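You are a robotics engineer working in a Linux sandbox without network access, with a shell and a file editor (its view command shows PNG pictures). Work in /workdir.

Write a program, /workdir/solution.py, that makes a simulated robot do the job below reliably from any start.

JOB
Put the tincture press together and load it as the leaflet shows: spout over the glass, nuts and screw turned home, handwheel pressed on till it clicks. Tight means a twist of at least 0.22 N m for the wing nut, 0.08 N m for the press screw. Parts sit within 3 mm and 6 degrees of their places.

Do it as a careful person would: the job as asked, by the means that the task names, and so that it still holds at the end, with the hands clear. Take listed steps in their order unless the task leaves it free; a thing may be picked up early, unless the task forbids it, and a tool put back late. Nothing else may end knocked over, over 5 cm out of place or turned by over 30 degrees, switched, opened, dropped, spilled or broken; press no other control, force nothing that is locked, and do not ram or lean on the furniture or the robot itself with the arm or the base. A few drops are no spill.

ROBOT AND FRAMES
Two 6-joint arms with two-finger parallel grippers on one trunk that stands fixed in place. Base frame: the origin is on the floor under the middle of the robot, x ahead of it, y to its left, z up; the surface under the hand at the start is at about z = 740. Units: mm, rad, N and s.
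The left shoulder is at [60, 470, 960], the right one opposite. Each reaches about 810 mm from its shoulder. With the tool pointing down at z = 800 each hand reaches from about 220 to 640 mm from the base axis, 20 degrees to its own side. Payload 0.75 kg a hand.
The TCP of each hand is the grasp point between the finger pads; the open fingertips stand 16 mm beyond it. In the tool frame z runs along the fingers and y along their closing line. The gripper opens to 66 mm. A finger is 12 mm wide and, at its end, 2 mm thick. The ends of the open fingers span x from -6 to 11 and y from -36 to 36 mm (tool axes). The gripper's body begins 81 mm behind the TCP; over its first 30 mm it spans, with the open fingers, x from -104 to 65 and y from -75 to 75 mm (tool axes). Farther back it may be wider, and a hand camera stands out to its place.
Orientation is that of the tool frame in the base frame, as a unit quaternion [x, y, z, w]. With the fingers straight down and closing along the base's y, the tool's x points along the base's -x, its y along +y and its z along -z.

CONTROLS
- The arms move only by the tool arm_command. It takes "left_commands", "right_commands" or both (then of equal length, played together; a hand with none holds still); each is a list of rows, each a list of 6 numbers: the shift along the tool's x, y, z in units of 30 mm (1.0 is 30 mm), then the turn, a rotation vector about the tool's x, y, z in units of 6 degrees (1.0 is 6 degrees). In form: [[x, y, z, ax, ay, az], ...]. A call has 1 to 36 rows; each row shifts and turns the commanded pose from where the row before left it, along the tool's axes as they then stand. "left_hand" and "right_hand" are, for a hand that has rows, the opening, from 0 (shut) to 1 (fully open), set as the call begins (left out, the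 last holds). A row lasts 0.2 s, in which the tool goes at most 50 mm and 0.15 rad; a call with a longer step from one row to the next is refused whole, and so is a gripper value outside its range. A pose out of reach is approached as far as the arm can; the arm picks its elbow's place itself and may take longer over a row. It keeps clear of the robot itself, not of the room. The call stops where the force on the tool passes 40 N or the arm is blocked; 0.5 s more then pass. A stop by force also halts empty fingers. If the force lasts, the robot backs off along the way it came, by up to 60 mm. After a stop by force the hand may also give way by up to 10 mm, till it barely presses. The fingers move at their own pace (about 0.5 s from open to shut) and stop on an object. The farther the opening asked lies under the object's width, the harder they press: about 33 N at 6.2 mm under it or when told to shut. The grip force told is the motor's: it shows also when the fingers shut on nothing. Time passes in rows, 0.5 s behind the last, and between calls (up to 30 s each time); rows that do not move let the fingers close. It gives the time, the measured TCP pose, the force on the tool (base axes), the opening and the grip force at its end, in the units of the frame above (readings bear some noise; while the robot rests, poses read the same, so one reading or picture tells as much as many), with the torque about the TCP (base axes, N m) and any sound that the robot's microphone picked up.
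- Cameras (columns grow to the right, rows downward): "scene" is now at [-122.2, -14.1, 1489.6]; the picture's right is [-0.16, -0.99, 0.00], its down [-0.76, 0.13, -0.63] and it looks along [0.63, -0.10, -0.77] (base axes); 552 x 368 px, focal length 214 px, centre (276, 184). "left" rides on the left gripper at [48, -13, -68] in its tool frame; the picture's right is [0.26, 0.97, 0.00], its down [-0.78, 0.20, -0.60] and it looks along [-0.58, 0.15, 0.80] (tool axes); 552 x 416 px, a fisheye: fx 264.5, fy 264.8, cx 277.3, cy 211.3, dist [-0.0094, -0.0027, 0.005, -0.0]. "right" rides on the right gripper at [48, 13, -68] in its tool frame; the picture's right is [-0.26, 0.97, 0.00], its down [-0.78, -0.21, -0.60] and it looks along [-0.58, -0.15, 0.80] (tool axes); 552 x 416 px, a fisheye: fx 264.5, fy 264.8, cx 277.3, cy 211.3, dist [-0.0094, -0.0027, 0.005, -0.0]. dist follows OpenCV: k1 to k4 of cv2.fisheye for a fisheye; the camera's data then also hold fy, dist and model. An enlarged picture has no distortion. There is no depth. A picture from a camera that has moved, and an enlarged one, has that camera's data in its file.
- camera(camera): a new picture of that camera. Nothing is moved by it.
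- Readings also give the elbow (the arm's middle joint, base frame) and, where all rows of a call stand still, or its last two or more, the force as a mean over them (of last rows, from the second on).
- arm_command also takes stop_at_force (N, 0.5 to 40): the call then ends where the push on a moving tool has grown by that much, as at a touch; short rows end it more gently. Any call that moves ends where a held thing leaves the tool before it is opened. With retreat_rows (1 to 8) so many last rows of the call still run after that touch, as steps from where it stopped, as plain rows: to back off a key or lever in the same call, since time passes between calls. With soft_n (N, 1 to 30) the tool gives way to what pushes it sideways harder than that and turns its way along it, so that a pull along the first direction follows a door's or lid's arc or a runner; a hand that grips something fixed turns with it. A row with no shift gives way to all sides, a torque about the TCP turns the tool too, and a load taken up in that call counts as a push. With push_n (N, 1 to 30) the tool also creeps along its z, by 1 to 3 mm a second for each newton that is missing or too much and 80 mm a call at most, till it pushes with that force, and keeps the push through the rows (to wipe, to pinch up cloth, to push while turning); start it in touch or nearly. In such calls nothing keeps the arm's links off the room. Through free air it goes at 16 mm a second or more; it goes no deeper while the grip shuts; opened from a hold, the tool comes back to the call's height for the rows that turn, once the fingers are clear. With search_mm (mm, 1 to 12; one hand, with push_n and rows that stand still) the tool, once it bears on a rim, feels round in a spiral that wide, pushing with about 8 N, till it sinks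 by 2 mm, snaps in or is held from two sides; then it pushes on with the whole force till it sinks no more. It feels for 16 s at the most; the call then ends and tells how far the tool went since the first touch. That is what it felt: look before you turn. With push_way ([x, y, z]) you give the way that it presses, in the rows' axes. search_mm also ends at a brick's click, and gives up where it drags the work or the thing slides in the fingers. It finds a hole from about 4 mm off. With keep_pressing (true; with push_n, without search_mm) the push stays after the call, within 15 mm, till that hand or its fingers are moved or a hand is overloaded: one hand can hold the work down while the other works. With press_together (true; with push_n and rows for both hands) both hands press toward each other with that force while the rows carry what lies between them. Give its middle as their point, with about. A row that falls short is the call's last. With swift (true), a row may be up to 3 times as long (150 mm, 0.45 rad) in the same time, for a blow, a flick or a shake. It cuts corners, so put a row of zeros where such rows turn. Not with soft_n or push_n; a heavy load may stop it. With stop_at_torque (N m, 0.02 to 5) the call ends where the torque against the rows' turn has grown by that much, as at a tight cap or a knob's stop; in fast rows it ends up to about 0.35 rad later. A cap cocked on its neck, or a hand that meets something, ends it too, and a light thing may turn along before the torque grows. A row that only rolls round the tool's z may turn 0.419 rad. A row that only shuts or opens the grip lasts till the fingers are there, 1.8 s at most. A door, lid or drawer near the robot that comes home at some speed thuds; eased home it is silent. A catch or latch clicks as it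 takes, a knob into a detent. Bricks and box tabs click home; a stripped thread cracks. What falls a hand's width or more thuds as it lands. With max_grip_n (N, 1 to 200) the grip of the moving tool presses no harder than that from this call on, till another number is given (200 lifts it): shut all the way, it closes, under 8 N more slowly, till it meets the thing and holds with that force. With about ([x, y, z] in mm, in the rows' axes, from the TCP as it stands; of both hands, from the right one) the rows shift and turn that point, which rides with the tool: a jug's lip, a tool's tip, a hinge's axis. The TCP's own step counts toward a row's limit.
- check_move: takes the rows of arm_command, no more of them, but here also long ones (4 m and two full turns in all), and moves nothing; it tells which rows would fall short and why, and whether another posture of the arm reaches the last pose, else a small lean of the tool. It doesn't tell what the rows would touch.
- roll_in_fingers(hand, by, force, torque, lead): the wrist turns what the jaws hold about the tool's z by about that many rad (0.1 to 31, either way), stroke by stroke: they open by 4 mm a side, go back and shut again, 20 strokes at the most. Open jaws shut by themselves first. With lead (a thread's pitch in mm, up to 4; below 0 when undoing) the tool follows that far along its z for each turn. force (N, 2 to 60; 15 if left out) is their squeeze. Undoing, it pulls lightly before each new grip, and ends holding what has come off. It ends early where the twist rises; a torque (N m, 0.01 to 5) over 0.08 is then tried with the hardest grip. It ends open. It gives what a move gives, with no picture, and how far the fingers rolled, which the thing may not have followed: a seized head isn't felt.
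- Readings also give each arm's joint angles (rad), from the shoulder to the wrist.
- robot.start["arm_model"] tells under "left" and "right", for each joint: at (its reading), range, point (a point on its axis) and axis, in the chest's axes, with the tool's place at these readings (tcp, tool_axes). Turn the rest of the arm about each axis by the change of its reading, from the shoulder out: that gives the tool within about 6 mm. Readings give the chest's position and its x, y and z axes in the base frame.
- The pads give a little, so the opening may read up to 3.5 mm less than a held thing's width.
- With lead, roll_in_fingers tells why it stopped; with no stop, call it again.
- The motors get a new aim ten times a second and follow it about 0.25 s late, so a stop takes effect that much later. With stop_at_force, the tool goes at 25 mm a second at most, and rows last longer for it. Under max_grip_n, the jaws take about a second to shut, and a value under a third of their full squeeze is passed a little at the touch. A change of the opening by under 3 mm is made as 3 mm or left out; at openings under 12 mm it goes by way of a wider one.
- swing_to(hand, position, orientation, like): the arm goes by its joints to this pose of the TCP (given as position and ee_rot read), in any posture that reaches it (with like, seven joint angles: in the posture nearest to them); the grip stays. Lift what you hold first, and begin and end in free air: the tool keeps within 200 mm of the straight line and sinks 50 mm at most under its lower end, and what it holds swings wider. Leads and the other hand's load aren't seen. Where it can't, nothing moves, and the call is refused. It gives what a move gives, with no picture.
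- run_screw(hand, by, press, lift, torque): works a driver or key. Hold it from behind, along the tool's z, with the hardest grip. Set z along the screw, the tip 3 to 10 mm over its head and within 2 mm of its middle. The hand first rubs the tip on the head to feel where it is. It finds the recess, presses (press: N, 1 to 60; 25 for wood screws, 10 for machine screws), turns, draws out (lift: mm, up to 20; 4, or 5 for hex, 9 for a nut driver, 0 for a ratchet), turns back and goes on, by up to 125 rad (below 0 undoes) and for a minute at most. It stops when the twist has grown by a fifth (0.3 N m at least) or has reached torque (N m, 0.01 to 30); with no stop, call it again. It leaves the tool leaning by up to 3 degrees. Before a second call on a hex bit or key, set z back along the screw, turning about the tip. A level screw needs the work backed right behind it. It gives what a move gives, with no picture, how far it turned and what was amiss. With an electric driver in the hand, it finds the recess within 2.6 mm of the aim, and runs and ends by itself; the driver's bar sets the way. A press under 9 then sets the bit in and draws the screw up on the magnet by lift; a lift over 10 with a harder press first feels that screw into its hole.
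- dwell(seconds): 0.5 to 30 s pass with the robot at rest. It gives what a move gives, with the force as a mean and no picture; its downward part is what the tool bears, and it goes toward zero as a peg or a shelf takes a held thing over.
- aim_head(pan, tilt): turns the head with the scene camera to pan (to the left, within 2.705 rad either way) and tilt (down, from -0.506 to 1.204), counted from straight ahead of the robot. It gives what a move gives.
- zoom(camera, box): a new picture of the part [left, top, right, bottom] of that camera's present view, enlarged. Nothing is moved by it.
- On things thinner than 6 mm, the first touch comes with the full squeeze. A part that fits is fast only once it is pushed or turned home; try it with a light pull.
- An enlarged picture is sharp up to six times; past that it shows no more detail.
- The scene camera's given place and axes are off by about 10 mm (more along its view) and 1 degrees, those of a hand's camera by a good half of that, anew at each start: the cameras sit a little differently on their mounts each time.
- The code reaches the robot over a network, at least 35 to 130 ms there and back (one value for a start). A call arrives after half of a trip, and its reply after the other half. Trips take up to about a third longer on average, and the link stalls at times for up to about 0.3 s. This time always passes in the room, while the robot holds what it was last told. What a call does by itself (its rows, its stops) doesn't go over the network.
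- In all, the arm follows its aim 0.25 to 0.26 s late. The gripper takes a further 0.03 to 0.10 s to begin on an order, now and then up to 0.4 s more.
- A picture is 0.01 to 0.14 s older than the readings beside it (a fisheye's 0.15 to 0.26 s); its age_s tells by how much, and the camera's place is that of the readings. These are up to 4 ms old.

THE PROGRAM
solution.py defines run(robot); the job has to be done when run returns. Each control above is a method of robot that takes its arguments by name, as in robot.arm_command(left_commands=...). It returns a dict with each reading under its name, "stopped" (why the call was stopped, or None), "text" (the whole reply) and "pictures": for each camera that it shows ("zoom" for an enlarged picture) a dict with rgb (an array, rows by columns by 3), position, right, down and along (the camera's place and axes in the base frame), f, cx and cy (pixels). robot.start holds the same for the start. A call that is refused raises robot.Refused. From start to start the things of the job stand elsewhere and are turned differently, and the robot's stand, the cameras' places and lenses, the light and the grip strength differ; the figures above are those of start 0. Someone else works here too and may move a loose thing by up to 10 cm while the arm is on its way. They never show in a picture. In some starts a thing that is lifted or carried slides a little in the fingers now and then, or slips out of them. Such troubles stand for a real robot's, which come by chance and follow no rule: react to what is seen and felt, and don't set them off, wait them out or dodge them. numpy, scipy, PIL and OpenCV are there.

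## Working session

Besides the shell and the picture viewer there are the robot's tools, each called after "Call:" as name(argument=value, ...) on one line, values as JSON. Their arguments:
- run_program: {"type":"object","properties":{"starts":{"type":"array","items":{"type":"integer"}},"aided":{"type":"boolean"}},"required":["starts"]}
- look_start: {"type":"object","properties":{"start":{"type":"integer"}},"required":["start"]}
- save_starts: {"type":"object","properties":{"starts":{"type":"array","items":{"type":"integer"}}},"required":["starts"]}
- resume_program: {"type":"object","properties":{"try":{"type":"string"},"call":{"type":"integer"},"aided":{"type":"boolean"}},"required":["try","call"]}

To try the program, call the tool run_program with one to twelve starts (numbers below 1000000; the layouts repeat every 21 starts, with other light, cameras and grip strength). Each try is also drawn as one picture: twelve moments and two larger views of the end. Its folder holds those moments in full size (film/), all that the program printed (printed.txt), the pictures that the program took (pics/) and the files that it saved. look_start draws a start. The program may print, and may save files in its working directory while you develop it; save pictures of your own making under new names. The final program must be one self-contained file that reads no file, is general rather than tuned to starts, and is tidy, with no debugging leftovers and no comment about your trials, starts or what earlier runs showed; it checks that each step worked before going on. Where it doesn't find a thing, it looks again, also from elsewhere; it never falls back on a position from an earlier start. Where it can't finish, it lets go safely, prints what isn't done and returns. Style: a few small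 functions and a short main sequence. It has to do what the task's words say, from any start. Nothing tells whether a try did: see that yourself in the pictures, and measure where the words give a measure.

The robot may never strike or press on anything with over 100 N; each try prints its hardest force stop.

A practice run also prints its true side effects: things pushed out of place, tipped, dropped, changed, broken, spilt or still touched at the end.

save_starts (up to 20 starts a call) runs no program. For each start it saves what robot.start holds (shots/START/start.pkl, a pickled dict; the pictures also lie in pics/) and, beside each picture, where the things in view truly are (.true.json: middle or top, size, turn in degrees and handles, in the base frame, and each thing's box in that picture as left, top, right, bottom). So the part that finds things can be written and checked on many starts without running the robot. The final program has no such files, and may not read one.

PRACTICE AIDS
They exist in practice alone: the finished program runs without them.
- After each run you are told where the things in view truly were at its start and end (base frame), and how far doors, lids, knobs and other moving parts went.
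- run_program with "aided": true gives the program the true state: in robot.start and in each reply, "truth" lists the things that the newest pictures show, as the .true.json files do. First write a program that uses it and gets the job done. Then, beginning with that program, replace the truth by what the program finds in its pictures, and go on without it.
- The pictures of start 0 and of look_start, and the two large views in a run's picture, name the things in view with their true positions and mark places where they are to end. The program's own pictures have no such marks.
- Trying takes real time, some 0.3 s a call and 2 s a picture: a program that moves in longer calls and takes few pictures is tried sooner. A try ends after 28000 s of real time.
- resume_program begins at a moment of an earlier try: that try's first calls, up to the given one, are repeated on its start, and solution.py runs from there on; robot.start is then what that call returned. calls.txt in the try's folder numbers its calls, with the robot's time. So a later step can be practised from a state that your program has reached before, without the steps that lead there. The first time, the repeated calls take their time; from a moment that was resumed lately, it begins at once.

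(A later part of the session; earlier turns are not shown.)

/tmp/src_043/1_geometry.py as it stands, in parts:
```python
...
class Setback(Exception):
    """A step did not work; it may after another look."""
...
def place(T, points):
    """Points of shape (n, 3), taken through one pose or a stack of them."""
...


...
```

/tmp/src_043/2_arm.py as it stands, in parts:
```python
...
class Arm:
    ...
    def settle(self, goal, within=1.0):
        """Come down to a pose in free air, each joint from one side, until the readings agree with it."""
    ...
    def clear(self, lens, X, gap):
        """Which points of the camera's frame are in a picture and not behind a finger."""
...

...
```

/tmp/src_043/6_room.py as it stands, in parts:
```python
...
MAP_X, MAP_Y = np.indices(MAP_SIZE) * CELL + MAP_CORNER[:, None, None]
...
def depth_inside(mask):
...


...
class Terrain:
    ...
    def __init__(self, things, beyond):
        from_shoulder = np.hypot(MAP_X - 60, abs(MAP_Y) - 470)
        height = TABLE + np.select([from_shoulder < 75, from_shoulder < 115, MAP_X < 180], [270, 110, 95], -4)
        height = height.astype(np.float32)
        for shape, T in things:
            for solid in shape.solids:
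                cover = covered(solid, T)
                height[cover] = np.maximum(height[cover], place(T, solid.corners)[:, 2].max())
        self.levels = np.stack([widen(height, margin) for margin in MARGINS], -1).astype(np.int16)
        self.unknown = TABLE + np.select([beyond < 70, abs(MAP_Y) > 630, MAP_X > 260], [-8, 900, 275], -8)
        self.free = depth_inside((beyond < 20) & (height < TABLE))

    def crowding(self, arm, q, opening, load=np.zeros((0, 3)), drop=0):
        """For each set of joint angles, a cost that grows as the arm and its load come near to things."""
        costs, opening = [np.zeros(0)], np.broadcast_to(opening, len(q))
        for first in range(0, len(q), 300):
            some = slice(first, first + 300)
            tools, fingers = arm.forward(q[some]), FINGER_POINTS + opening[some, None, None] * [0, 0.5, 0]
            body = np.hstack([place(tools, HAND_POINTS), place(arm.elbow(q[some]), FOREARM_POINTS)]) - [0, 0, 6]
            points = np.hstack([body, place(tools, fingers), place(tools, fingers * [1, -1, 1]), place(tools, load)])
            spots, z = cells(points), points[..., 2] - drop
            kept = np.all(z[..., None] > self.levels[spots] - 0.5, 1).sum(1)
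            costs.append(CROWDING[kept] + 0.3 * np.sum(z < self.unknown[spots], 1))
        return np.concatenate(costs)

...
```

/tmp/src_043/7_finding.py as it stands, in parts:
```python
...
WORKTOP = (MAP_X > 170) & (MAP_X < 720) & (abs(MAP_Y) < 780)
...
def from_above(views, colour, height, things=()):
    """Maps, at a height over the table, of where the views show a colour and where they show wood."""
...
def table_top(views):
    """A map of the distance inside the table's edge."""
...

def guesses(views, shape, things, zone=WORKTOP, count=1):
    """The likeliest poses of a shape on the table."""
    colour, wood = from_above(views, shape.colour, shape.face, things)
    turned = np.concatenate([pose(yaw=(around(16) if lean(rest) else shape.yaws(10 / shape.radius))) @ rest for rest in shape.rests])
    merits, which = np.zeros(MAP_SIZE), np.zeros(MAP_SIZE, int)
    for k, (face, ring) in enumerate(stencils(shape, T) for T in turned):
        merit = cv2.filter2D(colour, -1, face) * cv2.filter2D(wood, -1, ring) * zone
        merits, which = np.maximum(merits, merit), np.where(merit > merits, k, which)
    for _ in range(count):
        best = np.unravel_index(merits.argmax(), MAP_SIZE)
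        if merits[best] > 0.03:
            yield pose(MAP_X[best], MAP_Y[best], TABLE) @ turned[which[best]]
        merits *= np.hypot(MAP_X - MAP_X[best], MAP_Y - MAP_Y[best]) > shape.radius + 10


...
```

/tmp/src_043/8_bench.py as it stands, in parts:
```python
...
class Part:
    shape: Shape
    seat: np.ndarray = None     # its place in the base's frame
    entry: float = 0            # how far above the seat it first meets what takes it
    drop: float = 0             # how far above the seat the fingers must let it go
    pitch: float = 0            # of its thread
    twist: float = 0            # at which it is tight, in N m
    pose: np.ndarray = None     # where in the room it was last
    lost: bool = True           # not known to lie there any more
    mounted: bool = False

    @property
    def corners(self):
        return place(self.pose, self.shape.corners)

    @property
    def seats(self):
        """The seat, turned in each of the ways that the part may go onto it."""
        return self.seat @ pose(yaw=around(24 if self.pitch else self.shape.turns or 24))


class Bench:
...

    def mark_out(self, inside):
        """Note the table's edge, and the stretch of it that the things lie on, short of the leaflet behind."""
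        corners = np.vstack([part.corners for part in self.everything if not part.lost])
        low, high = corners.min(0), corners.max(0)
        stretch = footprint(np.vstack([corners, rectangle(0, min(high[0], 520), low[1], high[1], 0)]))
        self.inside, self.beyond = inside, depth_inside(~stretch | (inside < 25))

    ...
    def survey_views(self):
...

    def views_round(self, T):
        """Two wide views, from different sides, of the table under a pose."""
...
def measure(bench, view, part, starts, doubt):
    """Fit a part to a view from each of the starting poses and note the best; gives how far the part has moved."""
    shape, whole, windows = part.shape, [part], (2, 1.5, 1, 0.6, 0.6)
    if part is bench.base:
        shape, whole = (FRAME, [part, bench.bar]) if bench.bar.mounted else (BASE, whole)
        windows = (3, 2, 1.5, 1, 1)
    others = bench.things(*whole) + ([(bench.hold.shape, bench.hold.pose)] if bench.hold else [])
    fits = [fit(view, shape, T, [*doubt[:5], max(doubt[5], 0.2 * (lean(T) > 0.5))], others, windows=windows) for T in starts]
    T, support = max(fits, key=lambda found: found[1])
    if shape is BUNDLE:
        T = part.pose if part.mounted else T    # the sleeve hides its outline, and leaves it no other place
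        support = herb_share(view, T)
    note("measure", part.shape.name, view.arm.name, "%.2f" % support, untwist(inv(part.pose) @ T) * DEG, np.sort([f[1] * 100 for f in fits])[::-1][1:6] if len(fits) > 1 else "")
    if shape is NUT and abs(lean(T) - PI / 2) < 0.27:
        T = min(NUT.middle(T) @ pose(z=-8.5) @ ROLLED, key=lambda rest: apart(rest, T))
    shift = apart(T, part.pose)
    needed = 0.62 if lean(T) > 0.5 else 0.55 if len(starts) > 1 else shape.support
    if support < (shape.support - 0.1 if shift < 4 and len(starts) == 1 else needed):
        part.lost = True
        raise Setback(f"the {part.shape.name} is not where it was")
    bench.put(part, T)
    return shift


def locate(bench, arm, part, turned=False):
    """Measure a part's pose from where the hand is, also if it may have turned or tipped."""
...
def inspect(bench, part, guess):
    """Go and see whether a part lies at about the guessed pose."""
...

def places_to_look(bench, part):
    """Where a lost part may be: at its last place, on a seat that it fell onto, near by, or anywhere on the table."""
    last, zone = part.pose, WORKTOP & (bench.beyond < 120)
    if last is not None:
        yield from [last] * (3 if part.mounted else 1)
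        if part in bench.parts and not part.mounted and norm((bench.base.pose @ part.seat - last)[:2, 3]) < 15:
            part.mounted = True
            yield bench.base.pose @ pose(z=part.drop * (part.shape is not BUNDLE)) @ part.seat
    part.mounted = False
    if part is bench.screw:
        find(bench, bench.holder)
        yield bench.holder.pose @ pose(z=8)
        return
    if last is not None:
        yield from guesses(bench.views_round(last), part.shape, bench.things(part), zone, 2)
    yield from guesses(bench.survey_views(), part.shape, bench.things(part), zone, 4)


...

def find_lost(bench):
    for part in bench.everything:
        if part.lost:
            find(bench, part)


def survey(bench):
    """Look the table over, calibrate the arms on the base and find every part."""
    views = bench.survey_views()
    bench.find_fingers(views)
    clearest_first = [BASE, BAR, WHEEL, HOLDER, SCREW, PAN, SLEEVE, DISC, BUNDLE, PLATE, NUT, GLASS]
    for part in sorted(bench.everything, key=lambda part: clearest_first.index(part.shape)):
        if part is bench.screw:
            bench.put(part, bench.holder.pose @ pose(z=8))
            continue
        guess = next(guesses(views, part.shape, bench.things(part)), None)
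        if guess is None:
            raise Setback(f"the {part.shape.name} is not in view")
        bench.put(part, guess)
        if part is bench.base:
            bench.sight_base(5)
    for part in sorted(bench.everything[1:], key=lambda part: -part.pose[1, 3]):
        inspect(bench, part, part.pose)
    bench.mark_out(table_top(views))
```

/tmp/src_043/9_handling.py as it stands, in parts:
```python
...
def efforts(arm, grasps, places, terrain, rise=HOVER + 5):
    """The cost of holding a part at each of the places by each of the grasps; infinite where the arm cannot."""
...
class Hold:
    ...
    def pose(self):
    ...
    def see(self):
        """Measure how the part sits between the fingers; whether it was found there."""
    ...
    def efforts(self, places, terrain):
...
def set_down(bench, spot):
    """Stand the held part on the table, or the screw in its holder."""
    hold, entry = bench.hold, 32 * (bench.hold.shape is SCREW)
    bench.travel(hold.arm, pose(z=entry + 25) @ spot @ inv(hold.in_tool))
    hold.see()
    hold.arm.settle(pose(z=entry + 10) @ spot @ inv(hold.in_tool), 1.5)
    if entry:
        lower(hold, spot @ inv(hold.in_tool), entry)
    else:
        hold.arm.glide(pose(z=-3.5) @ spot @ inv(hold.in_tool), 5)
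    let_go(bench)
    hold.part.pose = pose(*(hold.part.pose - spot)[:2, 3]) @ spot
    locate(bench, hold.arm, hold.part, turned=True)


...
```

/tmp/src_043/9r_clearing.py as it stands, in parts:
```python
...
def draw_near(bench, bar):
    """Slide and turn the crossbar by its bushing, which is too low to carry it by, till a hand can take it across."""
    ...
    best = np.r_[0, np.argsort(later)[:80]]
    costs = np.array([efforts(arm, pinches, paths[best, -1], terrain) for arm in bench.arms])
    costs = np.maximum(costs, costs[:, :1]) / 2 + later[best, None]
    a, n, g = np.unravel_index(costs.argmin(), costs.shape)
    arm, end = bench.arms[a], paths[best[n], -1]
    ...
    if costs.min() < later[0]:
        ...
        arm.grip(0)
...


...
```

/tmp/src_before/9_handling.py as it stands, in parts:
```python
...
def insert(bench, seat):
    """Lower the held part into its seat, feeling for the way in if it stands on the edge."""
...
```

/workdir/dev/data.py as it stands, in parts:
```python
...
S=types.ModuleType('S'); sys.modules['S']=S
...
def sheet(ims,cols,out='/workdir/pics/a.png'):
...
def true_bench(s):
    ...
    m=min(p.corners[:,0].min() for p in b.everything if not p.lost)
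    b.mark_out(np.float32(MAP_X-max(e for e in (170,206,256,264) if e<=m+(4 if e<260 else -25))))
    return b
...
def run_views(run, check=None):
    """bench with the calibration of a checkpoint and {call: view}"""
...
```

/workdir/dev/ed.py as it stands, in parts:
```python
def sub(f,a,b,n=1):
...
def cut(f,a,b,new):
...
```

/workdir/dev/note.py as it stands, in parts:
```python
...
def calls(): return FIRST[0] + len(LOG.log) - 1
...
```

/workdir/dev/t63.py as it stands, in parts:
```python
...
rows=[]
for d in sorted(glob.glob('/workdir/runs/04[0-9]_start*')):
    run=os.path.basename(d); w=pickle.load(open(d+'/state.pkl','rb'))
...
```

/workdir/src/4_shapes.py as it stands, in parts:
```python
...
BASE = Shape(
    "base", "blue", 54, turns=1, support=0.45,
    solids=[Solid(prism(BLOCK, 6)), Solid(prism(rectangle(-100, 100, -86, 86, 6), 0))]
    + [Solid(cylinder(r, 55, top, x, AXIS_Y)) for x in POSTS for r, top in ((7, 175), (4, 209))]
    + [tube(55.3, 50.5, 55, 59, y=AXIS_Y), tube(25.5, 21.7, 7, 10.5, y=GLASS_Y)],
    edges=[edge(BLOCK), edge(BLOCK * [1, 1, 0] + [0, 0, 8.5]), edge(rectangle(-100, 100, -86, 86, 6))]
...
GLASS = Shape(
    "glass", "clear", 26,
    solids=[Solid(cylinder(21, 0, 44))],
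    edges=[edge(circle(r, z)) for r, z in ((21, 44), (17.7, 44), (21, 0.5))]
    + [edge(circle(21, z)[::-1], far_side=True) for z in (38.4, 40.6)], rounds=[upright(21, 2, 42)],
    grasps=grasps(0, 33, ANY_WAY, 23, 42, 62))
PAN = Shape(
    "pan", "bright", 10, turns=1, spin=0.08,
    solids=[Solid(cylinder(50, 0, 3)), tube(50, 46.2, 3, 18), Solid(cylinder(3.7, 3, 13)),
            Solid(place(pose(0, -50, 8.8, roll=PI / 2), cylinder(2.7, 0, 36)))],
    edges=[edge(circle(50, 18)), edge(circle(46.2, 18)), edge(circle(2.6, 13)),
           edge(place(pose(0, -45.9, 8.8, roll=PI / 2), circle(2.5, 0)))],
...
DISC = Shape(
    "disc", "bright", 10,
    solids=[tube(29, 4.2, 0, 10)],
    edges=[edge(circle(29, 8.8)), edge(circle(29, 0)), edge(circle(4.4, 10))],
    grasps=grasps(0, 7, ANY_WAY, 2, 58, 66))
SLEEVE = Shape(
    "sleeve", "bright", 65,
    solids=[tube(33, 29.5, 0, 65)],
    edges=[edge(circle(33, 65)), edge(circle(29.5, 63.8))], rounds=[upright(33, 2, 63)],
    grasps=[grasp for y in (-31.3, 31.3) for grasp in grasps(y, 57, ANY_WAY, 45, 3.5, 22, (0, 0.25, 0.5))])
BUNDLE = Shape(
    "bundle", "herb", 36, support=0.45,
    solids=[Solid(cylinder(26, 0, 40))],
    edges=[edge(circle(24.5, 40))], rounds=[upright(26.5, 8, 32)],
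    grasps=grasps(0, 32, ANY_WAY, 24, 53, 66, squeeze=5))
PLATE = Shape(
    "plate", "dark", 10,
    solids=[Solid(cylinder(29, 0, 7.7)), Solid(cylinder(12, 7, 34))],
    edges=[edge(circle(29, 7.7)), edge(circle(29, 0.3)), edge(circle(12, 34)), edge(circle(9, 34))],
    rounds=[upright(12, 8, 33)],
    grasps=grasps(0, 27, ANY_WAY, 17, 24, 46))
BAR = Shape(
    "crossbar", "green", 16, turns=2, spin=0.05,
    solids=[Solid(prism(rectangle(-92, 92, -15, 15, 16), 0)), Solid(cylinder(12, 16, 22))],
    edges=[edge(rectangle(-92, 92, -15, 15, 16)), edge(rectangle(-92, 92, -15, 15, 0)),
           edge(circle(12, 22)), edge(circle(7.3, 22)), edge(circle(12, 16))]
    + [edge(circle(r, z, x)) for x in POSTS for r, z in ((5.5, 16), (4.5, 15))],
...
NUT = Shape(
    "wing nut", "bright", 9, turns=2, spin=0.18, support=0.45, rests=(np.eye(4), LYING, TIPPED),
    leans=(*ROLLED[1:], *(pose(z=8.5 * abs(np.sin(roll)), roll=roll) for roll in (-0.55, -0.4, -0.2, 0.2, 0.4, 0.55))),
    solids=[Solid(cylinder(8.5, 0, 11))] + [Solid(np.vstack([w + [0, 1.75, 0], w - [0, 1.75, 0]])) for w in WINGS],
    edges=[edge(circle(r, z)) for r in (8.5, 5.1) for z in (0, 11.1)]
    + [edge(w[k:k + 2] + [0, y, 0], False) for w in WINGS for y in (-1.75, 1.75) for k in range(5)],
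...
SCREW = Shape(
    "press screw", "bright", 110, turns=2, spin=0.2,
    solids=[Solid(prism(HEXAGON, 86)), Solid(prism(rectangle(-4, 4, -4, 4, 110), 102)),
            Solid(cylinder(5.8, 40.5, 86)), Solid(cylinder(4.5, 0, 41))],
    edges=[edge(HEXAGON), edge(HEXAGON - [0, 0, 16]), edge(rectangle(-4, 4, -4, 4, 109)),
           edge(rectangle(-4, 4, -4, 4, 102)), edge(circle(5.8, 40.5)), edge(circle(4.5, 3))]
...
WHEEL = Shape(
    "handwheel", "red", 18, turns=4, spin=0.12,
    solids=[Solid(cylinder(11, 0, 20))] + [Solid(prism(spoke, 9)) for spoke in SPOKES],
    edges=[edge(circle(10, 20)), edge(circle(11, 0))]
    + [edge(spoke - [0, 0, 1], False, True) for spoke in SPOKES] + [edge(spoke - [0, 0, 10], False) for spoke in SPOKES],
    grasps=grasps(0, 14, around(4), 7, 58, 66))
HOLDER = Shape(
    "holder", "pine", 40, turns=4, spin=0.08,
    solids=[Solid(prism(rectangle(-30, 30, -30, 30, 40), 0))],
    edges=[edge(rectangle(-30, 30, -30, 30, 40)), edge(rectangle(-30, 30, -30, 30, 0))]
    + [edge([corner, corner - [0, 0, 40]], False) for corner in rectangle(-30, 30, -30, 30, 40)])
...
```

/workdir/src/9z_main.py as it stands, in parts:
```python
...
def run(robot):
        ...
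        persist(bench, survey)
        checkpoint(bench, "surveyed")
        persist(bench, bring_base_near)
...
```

View /workdir/pics/a.png

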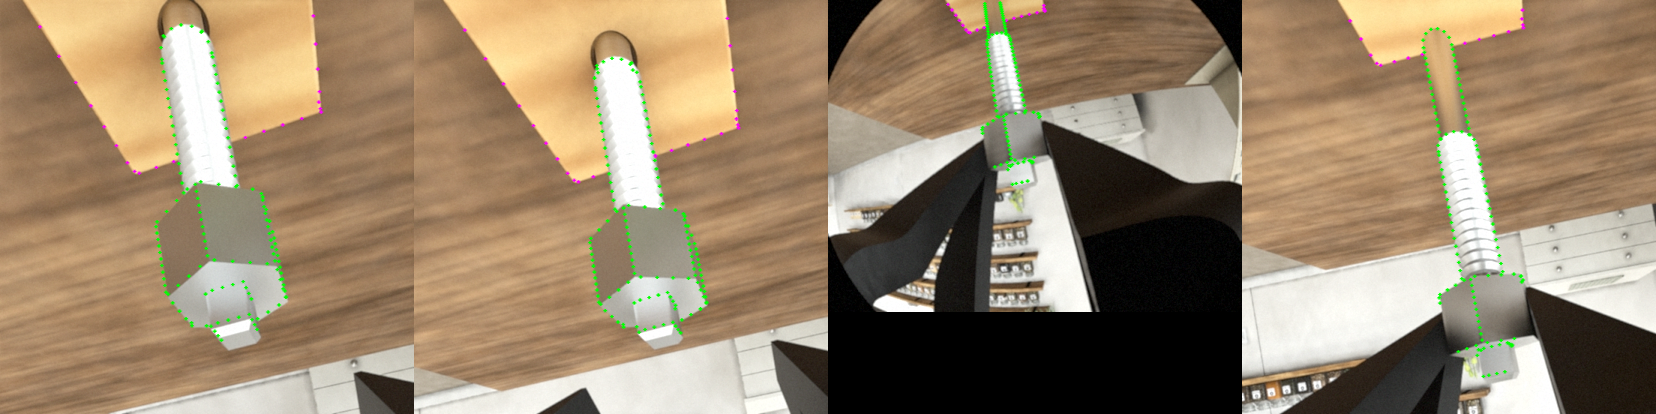

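```bash
cd /workdir; python3 - <<'E'
import sys; sys.path.insert(0,'dev')
from ed import *
# wall
sub('6_room.py','abs(MAP_Y) > 630','abs(MAP_Y) > 585')
sub('6_room.py','0.3 * np.sum(z < self.unknown[spots], 1)','0.5 * np.sum(z < self.unknown[spots], 1)')
# twins
sub('8_bench.py','''    T, support = max(fits, key=lambda found: found[1])
''','''    twins = [at for other, at in others if other is shape]
    T, support = max(((T, support * all(norm((T - at)[:3, 3]) > 18 for at in twins)) for T, support in fits),
                     key=lambda found: found[1])
''')
# holder measured before the screw goes back
sub('9_handling.py','''    hold.see()
    hold.arm.settle(pose(z=entry + 10)''','''    hold.see()
    if entry:
        with suppress(Setback):
            locate(bench, hold.arm, bench.holder)
            spot = pose(*(bench.holder.pose - spot)[:2, 3]) @ spot
    hold.arm.settle(pose(z=entry + 10)''')
# the hand's whole way in draw_near
sub('9r_clearing.py','''    costs = np.array([efforts(arm, pinches, paths[best, -1], terrain) for arm in bench.arms])
    costs = np.maximum(costs, costs[:, :1]) / 2 + later[best, None]
''','''    costs = np.max([[efforts(arm, pinches, stage, terrain) for arm in bench.arms] for stage in paths[best].swapaxes(0, 1)], 0)
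    costs = costs / 2 + later[best, None]
''')
E
cd dev; cat > t65.py <<'E'
from data import *
b,get=run_views('043_start65')
nut=[p for p in b.parts if p.shape is NUT and not p.mounted][0]
N=[int(l.split()[0]) for l in open('/workdir/runs/043_start65/notes.txt') if l[:1].isdigit() and 'measure' in l]
cs=[c for c in get.calls if c>606 and c not in N]; print(cs[:30])
things=b.things(nut); fa=S.from_above
groups=[cs[k:k+2] for k in range(0,40,10)]+[cs[k+2:k+10] for k in range(0,40,10)]
for g in groups:
    views=[get(c) for c in g]; col,wood=fa(views,'bright',9,things)
    for w in (0,0.2,0.4):
        S.from_above=lambda *a: (col+w*(1-wood),wood)
        zone=WORKTOP*(b.beyond<120)*np.where(b.inside>12,1,.25)
        print(g[0],len(g),w,[T[:2,3].round().tolist() for T in guesses(views,NUT,things,zone,4)])
E
python3 t65.py
```

```text
[615, 617, 624, 626, 628, 630, 633, 635, 637, 639, 653, 655, 662, 664, 666, 668, 671, 673, 675, 677, 694, 696, 703, 705, 707, 709, 712, 714, 716, 718]
615 2 0 []
615 2 0.2 [[370.0, -156.0], [328.0, -148.0], [559.0, -185.0], [621.0, 20.0]]
615 2 0.4 [[370.0, -156.0], [332.0, -148.0], [559.0, -185.0], [525.0, -153.0]]
653 2 0 []
653 2 0.2 [[474.0, -40.0], [630.0, -192.0], [620.0, -128.0], [657.0, -150.0]]
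653 2 0.4 [[474.0, -40.0], [630.0, -192.0], [620.0, -128.0], [657.0, -150.0]]
694 2 0 []
694 2 0.2 [[370.0, -152.0], [610.0, -114.0], [564.0, -194.0], [628.0, -190.0]]
694 2 0.4 [[370.0, -152.0], [610.0, -114.0], [564.0, -194.0], [628.0, -190.0]]
735 2 0 []
735 2 0.2 [[372.0, -152.0], [618.0, -126.0], [334.0, -148.0], [553.0, -195.0]]
735 2 0.4 [[372.0, -152.0], [618.0, -126.0], [334.0, -148.0], [553.0, -195.0]]
624 8 0 []
624 8 0.2 [[370.0, -152.0], [634.0, -174.0], [340.0, -148.0], [446.0, 64.0]]
624 8 0.4 [[370.0, -152.0], [634.0, -174.0], [340.0, -148.0], [570.0, -192.0]]
662 8 0 []
662 8 0.2 [[370.0, -152.0], [566.0, -190.0], [338.0, -148.0], [642.0, -162.0]]
662 8 0.4 [[370.0, -152.0], [566.0, -190.0], [338.0, -148.0], [642.0, -162.0]]
703 8 0 []
703 8 0.2 [[372.0, -152.0], [576.0, -198.0], [444.0, 64.0], [334.0, -146.0]]
703 8 0.4 [[372.0, -152.0], [576.0, -198.0], [334.0, -146.0], [622.0, -194.0]]
744 8 0 []
744 8 0.2 [[634.0, -125.0], [372.0, -154.0], [586.0, -206.0], [642.0, 190.0]]
744 8 0.4 [[634.0, -125.0], [370.0, -152.0], [586.0, -206.0], [642.0, 190.0]]
```

```bash
cd /workdir/dev; cat > t66.py <<'E'
from data import *
fa=S.from_above
for d in sorted(glob.glob('/workdir/runs/04[0-9]_start*'))[int(sys.argv[1])::2]:
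    run=os.path.basename(d); b,get=run_views(run,'surveyed'); views=[get(c) for c in get.calls[:8]]
    inside=table_top(views); out=[]
    for shape in (PAN,SLEEVE,DISC,BUNDLE,PLATE,NUT,GLASS):
        order=[BASE, BAR, WHEEL, HOLDER, SCREW, PAN, SLEEVE, DISC, BUNDLE, PLATE, NUT, GLASS]
        things=[(p.shape,p.pose) for p in b.everything if order.index(p.shape)<order.index(shape) and not p.lost]
        own=[p for p in b.parts if p.shape is shape]; col,wood=fa(views,shape.colour,shape.face,things)
        for name,w,zone in (('old',0,WORKTOP),('zone',0,WORKTOP*np.where(inside>12,1,.25)),('both',0.2,WORKTOP*np.where(inside>12,1,.25))):
            S.from_above=lambda *a: (col+w*(1-wood),wood)
            G=list(guesses(views,shape,things,zone,len(own)))
            S.from_above=fa
            miss=[p for p in own if p.lost or min([norm((p.pose-T)[:2,3]) for T in G]+[999])>22]
            if miss: out.append((shape.name,name,'lost' if miss[0].lost else miss[0].pose[:2,3].round().tolist(),[T[:2,3].round().tolist() for T in G]))
    print(run,out,flush=True)
E
(python3 t66.py 0 > /tmp/a0 2>&1 &  python3 t66.py 1 > /tmp/a1 2>&1; wait); cat /tmp/a0 /tmp/a1
```

```text
040_start42 []
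040_start46 []
040_start49 [('glass', 'old', [332.0, 314.0], [[332.0, 288.0]]), ('glass', 'zone', [332.0, 314.0], [[332.0, 288.0]]), ('glass', 'both', [332.0, 314.0], [[332.0, 288.0]])]
040_start53 []
040_start58 [('glass', 'old', 'lost', [[712.0, 14.0]]), ('glass', 'zone', 'lost', [[712.0, 14.0]]), ('glass', 'both', 'lost', [[280.0, 4.0]])]
042_start43 []
042_start48 [('glass', 'old', 'lost', [[638.0, 506.0]]), ('glass', 'zone', 'lost', [[638.0, 506.0]]), ('glass', 'both', 'lost', [[638.0, 506.0]])]
042_start51 []
042_start57 []
042_start62 []
043_start100 [('glass', 'old', 'lost', [[240.0, 506.0]]), ('glass', 'zone', 'lost', [[712.0, 14.0]]), ('glass', 'both', 'lost', [[712.0, 14.0]])]
043_start61 []
043_start65 []
043_start68 [('wing nut', 'old', 'lost', [[300.0, 407.0], [310.0, -110.0]]), ('wing nut', 'zone', 'lost', [[300.0, 407.0], [310.0, -110.0]]), ('wing nut', 'both', 'lost', [[304.0, -114.0], [300.0, 407.0]]), ('glass', 'old', 'lost', [[306.0, 394.0]]), ('glass', 'zone', 'lost', [[306.0, 394.0]]), ('glass', 'both', 'lost', [[306.0, 394.0]])]
043_start70 [('glass', 'old', 'lost', [[250.0, 488.0]]), ('glass', 'zone', 'lost', [[338.0, 314.0]]), ('glass', 'both', 'lost', [[338.0, 314.0]])]
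040_start44 []
040_start47 []
040_start52 []
040_start54 []
040_start59 []
042_start45 [('disc', 'old', 'lost', [[244.0, 48.0]]), ('disc', 'zone', 'lost', [[244.0, 48.0]]), ('disc', 'both', 'lost', [[246.0, 48.0]]), ('wing nut', 'old', [202.0, -76.0], [[252.0, -12.0], [261.0, 55.0]]), ('wing nut', 'zone', [202.0, -76.0], [[252.0, -12.0], [261.0, 55.0]]), ('wing nut', 'both', [202.0, -76.0], [[252.0, -12.0], [261.0, 57.0]]), ('glass', 'old', 'lost', [[248.0, 44.0]]), ('glass', 'zone', 'lost', [[248.0, 44.0]]), ('glass', 'both', 'lost', [[248.0, 44.0]])]
042_start50 []
042_start55 []
042_start60 [('bundle', 'both', [247.0, 383.0], [[394.0, 430.0]])]
042_start79 []
043_start56 []
043_start63 []
043_start67 [('glass', 'old', 'lost', [[692.0, 576.0]]), ('glass', 'zone', 'lost', [[692.0, 576.0]]), ('glass', 'both', 'lost', [[692.0, 576.0]])]
043_start69 []
043_start71 []
```

```bash
cd /workdir; python3 - <<'E'
import sys; sys.path.insert(0,'dev')
from ed import *
sub('7_finding.py','''def guesses(views, shape, things, zone=WORKTOP, count=1):
    """The likeliest poses of a shape on the table."""
    colour, wood = from_above(views, shape.colour, shape.face, things)
''','''def guesses(views, shape, things, odds=WORKTOP, count=1):
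    """The likeliest poses of a shape on the table. A search for several also heeds whatever is not wood."""
    colour, wood = from_above(views, shape.colour, shape.face, things)
    colour += 0.2 * (count > 1) * (1 - wood)
''')
sub('7_finding.py','cv2.filter2D(wood, -1, ring) * zone','cv2.filter2D(wood, -1, ring) * odds')
sub('8_bench.py','''    mounted: bool = False
''','''    mounted: bool = False
    not_at: list = field(default_factory=list)      # where it has been looked for in vain
''')
cut('8_bench.py','def places_to_look','def find_lost','''def odds_for(bench, part):
    """A map of how likely a lost part is to lie at each place."""
    odds = WORKTOP * np.where((bench.beyond < 120) & (bench.inside > 12), 1, 0.25)
    for T in part.not_at:
        odds[np.hypot(MAP_X - T[0, 3], MAP_Y - T[1, 3]) < 25] *= 0.7
    return odds


def places_to_look(bench, part):
    """Where a lost part may be: at its last place, on a seat that it fell onto, near by, or anywhere on the table."""
    last = part.pose
    yield from [last] * (3 if part.mounted else 1)
    if part in bench.parts and not part.mounted and norm((bench.base.pose @ part.seat - last)[:2, 3]) < 15:
        part.mounted = True
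        yield bench.base.pose @ pose(z=part.drop * (part.shape is not BUNDLE)) @ part.seat
    part.mounted = False
    if part is bench.screw:
        find(bench, bench.holder)
        yield bench.holder.pose @ pose(z=8)
        return
    yield from guesses(bench.views_round(last), part.shape, bench.things(part), odds_for(bench, part), 2)
    yield from guesses(bench.survey_views(), part.shape, bench.things(part), odds_for(bench, part), 4)


def find(bench, part):
    last = part.pose
    for guess in places_to_look(bench, part):
        if inspect(bench, part, guess):
            return part.not_at.clear()
        part.not_at.append(guess)
    part.pose = last
    raise Setback(f"the {part.shape.name} cannot be found")


''')
sub('8_bench.py','''    bench.mark_out(table_top(views))
''','''    bench.inside = table_top(views)
    bench.mark_out()
    with suppress(Setback):
        find_lost(bench)
        bench.mark_out()
''')
sub('8_bench.py','''    def mark_out(self, inside):
        """Note the table's edge, and the stretch of it that the things lie on, short of the leaflet behind."""''','''    def mark_out(self):
        """Note the stretch of table that the things lie on, short of the leaflet behind."""''')
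sub('8_bench.py','''        self.inside, self.beyond = inside, depth_inside(~stretch | (inside < 25))''','''        self.beyond = depth_inside(~stretch | (self.inside < 25))''')
sub('dev/data.py','b.mark_out(np.float32(MAP_X-max(e for e in (170,206,256,264) if e<=m+(4 if e<260 else -25))))','b.inside=np.float32(MAP_X-max(e for e in (170,206,256,264) if e<=m+(4 if e<260 else -25))); b.mark_out()')
E
cd dev; python3 - <<'E'
from data import *
b,get=run_views('042_start45','surveyed'); views=[get(c) for c in get.calls[:8]]
wood=from_above(views,'wood',0)[1]; ins=table_top(views)
sheet([(255*wood[::-1,::-1]).astype(np.uint8),(255*(ins[::-1,::-1]>0)).astype(np.uint8)]+[cv2.resize(np.hstack([v.pixels for v in views[k:k+2]]),(840,316)) for k in (0,2)],2)
E
```

```text
(no output)
```

View /workdir/pics/a.png

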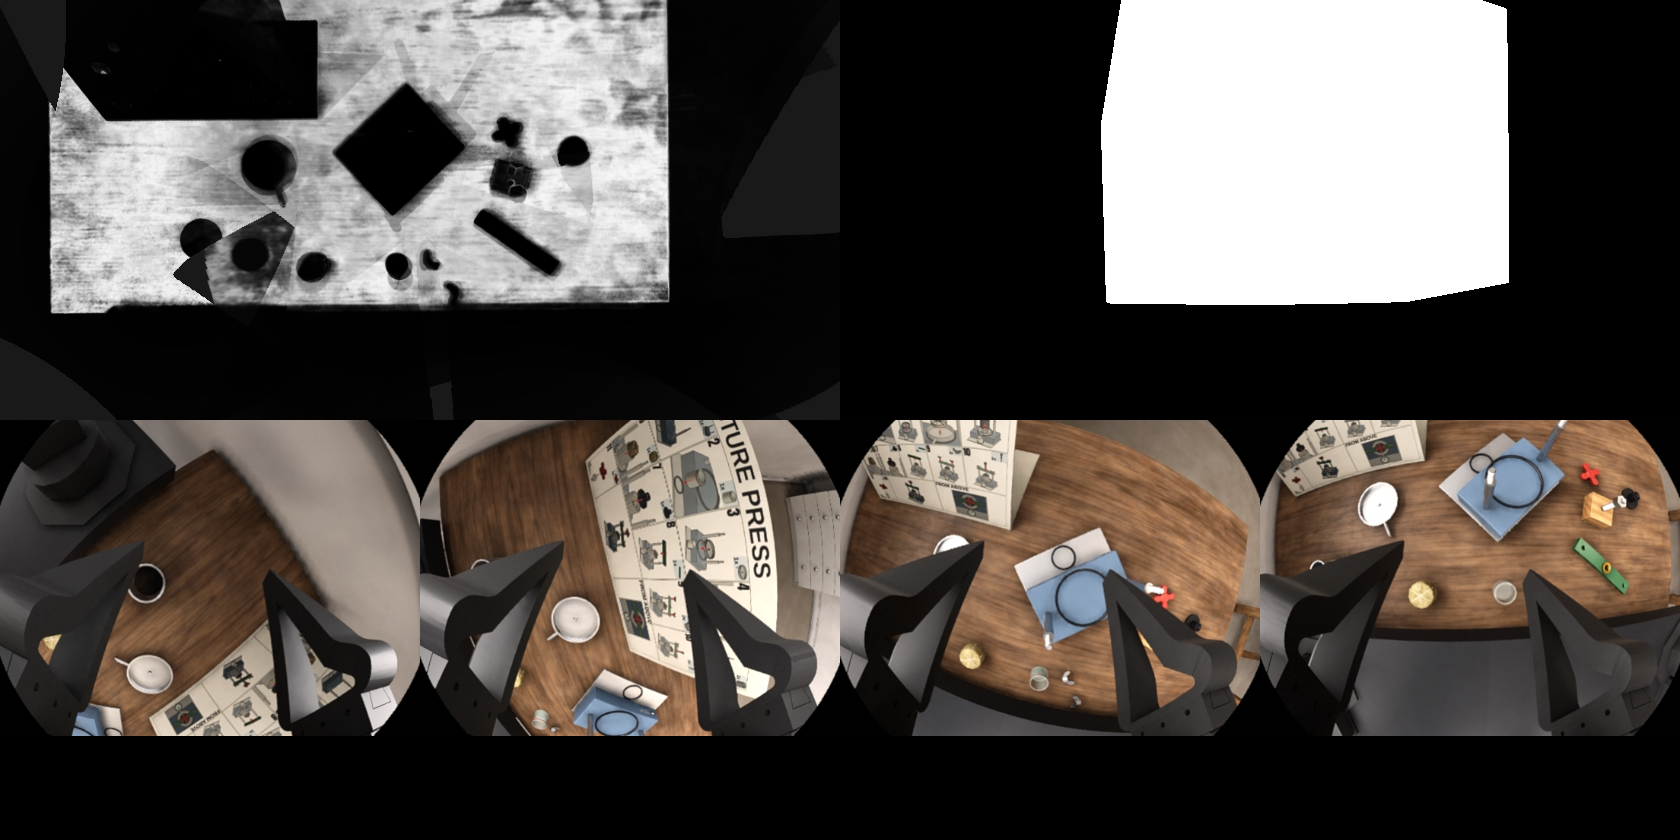

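```bash
cd /workdir; ls; wc -l src/*; cat build.sh; cat src/1_geometry.py src/2_arm.py
```

```text
build.sh
dev
mont.py
nn.sh
pics
runs
shots
solution.py
src
start0
   85 src/1_geometry.py
  194 src/2_arm.py
   24 src/3_camera.py
  248 src/4_shapes.py
  154 src/5_vision.py
   87 src/6_room.py
   97 src/7_finding.py
  275 src/8_bench.py
  258 src/9_handling.py
  114 src/9r_clearing.py
  172 src/9s_base.py
  101 src/9t_threads.py
   79 src/9z_main.py
 1888 total
#!/bin/bash
# build.sh [dev files...] : joins the modules (and any development tail) into solution.py
cd /workdir; cat src/*.py > solution.py
if [ $# -gt 0 ]; then cat dev/harness.py >> solution.py; for f in "$@"; do cat dev/$f >> solution.py; done; fi
python3 -c "import solution" && wc -l solution.py
python3 dev/names.py
"""Assemble and load the tincture press with two camera-guided arms.

Lengths are in mm and angles in rad. Poses are 4 x 4 matrices, or stacks of them.
"""
from contextlib import suppress
from dataclasses import dataclass, field
from functools import lru_cache

import cv2
import numpy as np
from numpy.linalg import inv, norm
from scipy.ndimage import gaussian_filter1d
from scipy.optimize import least_squares
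from scipy.spatial import ConvexHull
from scipy.spatial.transform import Rotation

TABLE = 740.0
PI = np.pi
RANDOM = np.random.default_rng(0)


class Setback(Exception):
    """A step did not work; it may after another look."""


class OutOfReach(Setback):
    """No way was found to carry a part."""


# ---------------------------------------------------------------- geometry

def pose(x=0, y=0, z=0, yaw=0, pitch=0, roll=0):
    """A shift followed by turns about z, y and x. Arrays give a stack of poses."""
    v = np.stack(np.broadcast_arrays(x, y, z, yaw, pitch, roll), -1).astype(float)
    T = np.zeros(v.shape[:-1] + (4, 4))
    turns = Rotation.from_euler("ZYX", v.reshape(-1, 6)[:, 3:]).as_matrix()
    T[..., :3, :3] = turns.reshape(v.shape[:-1] + (3, 3))
    T[..., :3, 3], T[..., 3, 3] = v[..., :3], 1
    return T


def twist(v):
    """The pose of a shift and a rotation vector."""
    v = np.asarray(v, float)
    T = np.zeros(v.shape[:-1] + (4, 4))
    T[..., :3, :3] = Rotation.from_rotvec(v[..., 3:]).as_matrix()
    T[..., :3, 3], T[..., 3, 3] = v[..., :3], 1
    return T


def untwist(T):
    return np.concatenate([T[..., :3, 3], Rotation.from_matrix(T[..., :3, :3]).as_rotvec()], -1)


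def place(T, points):
    """Points of shape (n, 3), taken through one pose or a stack of them."""
    return points @ np.swapaxes(T[..., :3, :3], -1, -2) + T[..., None, :3, 3]


def unit(v):
    return v / norm(v)


def mesh(*axes):
    """Every combination of the values, as one flat array for each axis."""
    return [a.ravel() for a in np.meshgrid(*axes, indexing="ij")]


def around(n):
    return np.arange(n) * 2 * PI / n


def heading(T):
    return np.arctan2(T[..., 1, 0], T[..., 0, 0])


def lean(T):
    return np.arccos(np.clip(T[..., 2, 2], -1, 1))


def apart(A, B):
    """How far two poses differ: their height counts half and their turn at a lever of 40 mm."""
    return norm(np.r_[(A - B)[:3, 3] * [1, 1, 0.5], untwist(inv(A) @ B)[3:] * 40])


# ---------------------------------------------------------------- arms

UPPER_ARM, CROOK, FOREARM, HAND, FINGERTIP, WIDEST = 305.86, 0.196, 300.0, 199.75, 16.0, 66.0
LOWEST_JOINTS = np.array([-2.2, -1.5, 0.5, -1.4, 0.4, -2.95])
HIGHEST_JOINTS = np.array([2.2, 1.21, 2.95, 1.4, 2.12, 2.95])


class Arm:
    """One arm with its camera. Joints and poses are true ones: the readings plus the calibration."""

    def __init__(self, robot, name):
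        self.robot, self.name, self.side = robot, name, 1 if name == "right" else -1
        self.shoulder = np.array([60, -470 * self.side, 960.0])
        self.offsets, self.mount_error = np.zeros(6), np.zeros(6)
        self.sag, self.heard_snap, self.stalls, self.misses = np.zeros(6), False, 0, []
        self.take(robot.start)
        self.restart()
        self.lens = Lens(robot.start["pictures"][name])
        self.mount = inv(self.forward(self.read)) @ self.lens.given

    def take(self, reply):
        self.read = np.array(reply[self.name + "_joint angles"])[[0, 1, 3, 4, 5, 6]]
        self.gap = reply[self.name + "_finger_gap"]
        self.force = np.array(reply[self.name + "_force"])
        self.torque = -np.array(reply[self.name + "_torque"]) @ self.forward(self.read)[:3, 2]
        self.heard_snap |= "snap" in reply["text"]
        self.stopped = reply.get("stopped") or ("out of reach" if "out of reach" in reply["text"] else None)
        self.reply = reply

    @property
    def joints(self):
        return self.read + self.offsets

    @property
    def tool(self):
        return self.forward(self.joints)

    @property
    def camera(self):
        """The camera's pose in the tool's frame."""
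        return twist(self.mount_error) @ self.mount

    def elbow(self, q):
        return (pose(*self.shoulder, self.side * q[..., 0], q[..., 1] + CROOK)
                @ pose(z=UPPER_ARM, pitch=q[..., 2] - CROOK))

    def forward(self, q):
        return (self.elbow(q) @ pose(z=FOREARM, yaw=self.side * q[..., 3], pitch=q[..., 4])
                @ pose(z=HAND, yaw=self.side * q[..., 5]))

    def inverse(self, T):
        wrist = T[..., :3, 3] - HAND * T[..., :3, 2] - self.shoulder
        far, waist = norm(wrist, axis=-1), np.arctan2(wrist[..., 1], wrist[..., 0])
        bend = np.arccos(np.clip((far**2 - UPPER_ARM**2 - FOREARM**2) / (2 * UPPER_ARM * FOREARM), -1, 0.962))
        upper = np.arccos(wrist[..., 2] / far) - np.arctan2(FOREARM * np.sin(bend), UPPER_ARM + FOREARM * np.cos(bend))
        M = np.swapaxes(pose(yaw=waist, pitch=upper + bend), -1, -2) @ T
        return np.stack([self.side * waist, upper - CROOK, bend + CROOK,
                         self.side * np.arctan2(M[..., 1, 2], M[..., 0, 2]), lean(M),
                         self.side * np.arctan2(M[..., 2, 1], -M[..., 2, 0])], -1)

    def allows(self, q, spare=0.0):
        """Whether the joints are in their ranges and the elbow does not stick out at the robot's side."""
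        read = q - self.offsets
        reach = UPPER_ARM * np.sin(q[..., 1] + CROOK) + FOREARM * np.sin(q[..., 1] + q[..., 2])
        return np.all((read > LOWEST_JOINTS + spare) & (read < HIGHEST_JOINTS - spare), -1) & (reach > 240 * np.sin(q[..., 0]))

    def misgivings(self, tools):
        """A cost for poses like those in which something went wrong before."""
        return sum((20 * np.exp(-(norm((tools - T)[..., :3, 3], axis=-1) / 120) ** 2
                                - (norm((tools - T)[..., :3, :3], axis=(-1, -2)) / 0.6) ** 2) for T in self.misses), 0)

    def lag(self, q, way):
        """How far the readings rest from the aim after the joints came along the given way (+1 or -1)."""
        play = np.array([5.5, 4 + 11 * np.sin(max(q[1] + CROOK, 0)), 9, 4, 4, 4]) / 1000
        return self.sag + [0, 0.003 + play[1], 0.012, 0, 0, 0] - play * way

    def restart(self):
        """Go on from where the arm is, after a move that ended on its own terms."""
        self.plan, self.way = self.read, np.zeros(6)
        self.aim = self.read - self.lag(self.read, 0)

    def learn(self, share):
        """Take in where the soft joints came to rest. What sag cannot explain is an error in the aim as reckoned."""
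        sag = self.sag + share * np.clip(self.read - self.plan, -0.03, 0.03)
        self.sag = np.clip(sag, -0.008, 0.008)
        self.aim = self.aim + sag - self.sag

    @property
    def planned(self):
        return self.forward(self.plan + self.offsets)

    def rows(self, path, step=15, turn=0.13, reversal=0.002):
        """Rows of [shift, turn] that lead gently through the joint angles and take up the joints' play."""
        path, aims = np.vstack([self.plan, path - self.offsets]), [self.aim]
        for here, there in zip(path, path[1:]):
            self.way = np.clip(self.way + (there - here) / reversal, -1, 1)
            aims += [here - self.lag(here, self.way), there - self.lag(there, self.way)]
        aims = resample(np.array(aims), np.arange(len(aims)), np.linspace(0, len(aims) - 1, 8 * len(aims) - 7))
        moves = steps(self.forward(aims))
        cost = np.r_[0, np.cumsum(np.maximum(norm(moves[:, :3], axis=1) / step, norm(moves[:, 3:], axis=1) / turn))]
        ramp = np.arange(int(cost[-1] * 1.05) + 3)
        pace = np.minimum(np.minimum(ramp + 1, ramp[::-1] + 0.5), 2)
        aims = resample(aims, cost, np.r_[0, np.cumsum(pace)] / pace.sum() * cost[-1])
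        self.plan, self.aim = path[-1], aims[-1]
        poses = self.forward(aims)
        poses[:, :3, 3] = poses[:, :3, 3].round(1)      # as the controller rounds each row
        return np.vstack([steps(poses), np.zeros(6)])

    def roll(self, angle, pace=0.4):
        """Rows that turn the last joint alone; clockwise, looking along the fingers, is positive."""
        count = int(abs(angle) / pace) + 1
        self.plan, self.aim = (q + [0, 0, 0, 0, 0, self.side * angle] for q in (self.plan, self.aim))
        return np.vstack([np.tile([0, 0, 0, 0, 0, angle / count], (count, 1)), np.zeros(6)])

    def send(self, rows, opening=None, **options):
        """Play the rows; whether they ran to their end."""
        scaled = (rows / np.repeat([30, np.radians(6)], 3)).tolist()
        if opening is not None:
            options[self.name + "_hand"] = float(np.clip(opening / WIDEST, 0, 1))
        for first in range(0, len(scaled), 36):
            try:
                self.take(self.robot.arm_command(**{self.name + "_commands": scaled[first:first + 36]}, **options))
            except self.robot.Refused as refusal:
                self.restart()
                raise Setback(f"a move of the {self.name} arm was refused: {refusal}") from None
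            if self.stopped or "push_n" in options:
                self.restart()
                return not self.stopped
        return True

    def fly(self, rows):
        """Play rows that are meant to meet nothing."""
        if not self.send(rows):
            raise Setback(f"the {self.name} arm was stopped: {self.stopped}")

    def glide(self, goal, step=15):
        """Go along a straight line, into touch if need be."""
        here = self.planned
        move = untwist(inv(here) @ goal)
        count = int(max(norm(move[:3]) / 15, norm(move[3:]) / 0.15)) + 1
        path = self.inverse(here @ twist(np.outer(np.arange(1, count + 1) / count, move)))
        return self.send(self.rows(self.within_limits(path, self.plan), step, reversal=0.005))

    def within_limits(self, path, first):
        path = np.unwrap(np.vstack([first, path]), axis=0)[1:]
        return np.clip(path, LOWEST_JOINTS + self.offsets, HIGHEST_JOINTS + self.offsets)

    def settle(self, goal, within=1.0):
        """Come down to a pose in free air, each joint from one side, until the readings agree with it."""
        end, above = self.inverse(np.array([goal, pose(z=7) @ goal]))
        if not self.allows(end, -0.02) or abs(end - self.joints).max() > 1:
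            raise Setback(f"the {self.name} arm is at the end of its reach")
        run_up = np.where(above > end, 1, -1) * np.clip(abs(above - end), 0.004, 0.06)
        for share in (0.8, 0.5, 0.3, 0):
            self.fly(np.vstack([self.rows(end + run_up), self.rows(end)]))
            if apart(self.tool, goal) < within:
                break
            self.learn(share)

    def push(self, force, **options):
        """Press straight down with a force in N."""
        self.send(np.zeros((5, 6)), push_n=force, push_way=(-self.tool[2, :3]).tolist(), **options)

    def grip(self, opening, force=200):
        return self.send(np.zeros((3, 6)), opening, max_grip_n=force)

    def clear(self, lens, X, gap):
        """Which points of the camera's frame are in a picture and not behind a finger."""
        seen = lens.shows(lens.project(X)) & (X[:, 2] > 0.55 * norm(X, axis=1))
        for side, finger in zip((-1, 1), FINGERS):
            to_finger = pose(y=-side * gap / 2) @ self.camera
            seen &= ~finger.hides(place(to_finger, X), to_finger[:3, 3], 1.0)
        return seen

    def look(self, shape=None, T=None):
        """A picture from the hand's camera, enlarged on a shape at T if that is small enough."""
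        X = place(inv(self.tool @ self.camera) @ T, shape.cloud) if shape else np.zeros((0, 3))
        pixels = self.lens.project(X[self.clear(self.lens, X, self.gap)])
        half = max(np.ptp(pixels, axis=0).max() / 2 + 28, 50) if len(pixels) else np.inf
        if half > 150:
            return View(self, self.robot.camera(camera=self.name)["pictures"][self.name])
        middle = np.clip((pixels.min(0) + pixels.max(0)) / 2, half, self.lens.size - half)
        box = np.r_[middle - half, middle + half].tolist()
        return View(self, self.robot.zoom(camera=self.name, box=box)["pictures"]["zoom"])


def steps(poses):
    return untwist(inv(poses[:-1]) @ poses[1:])


def resample(path, marks, wanted):
    return np.stack([np.interp(wanted, marks, column) for column in path.T], -1)
```

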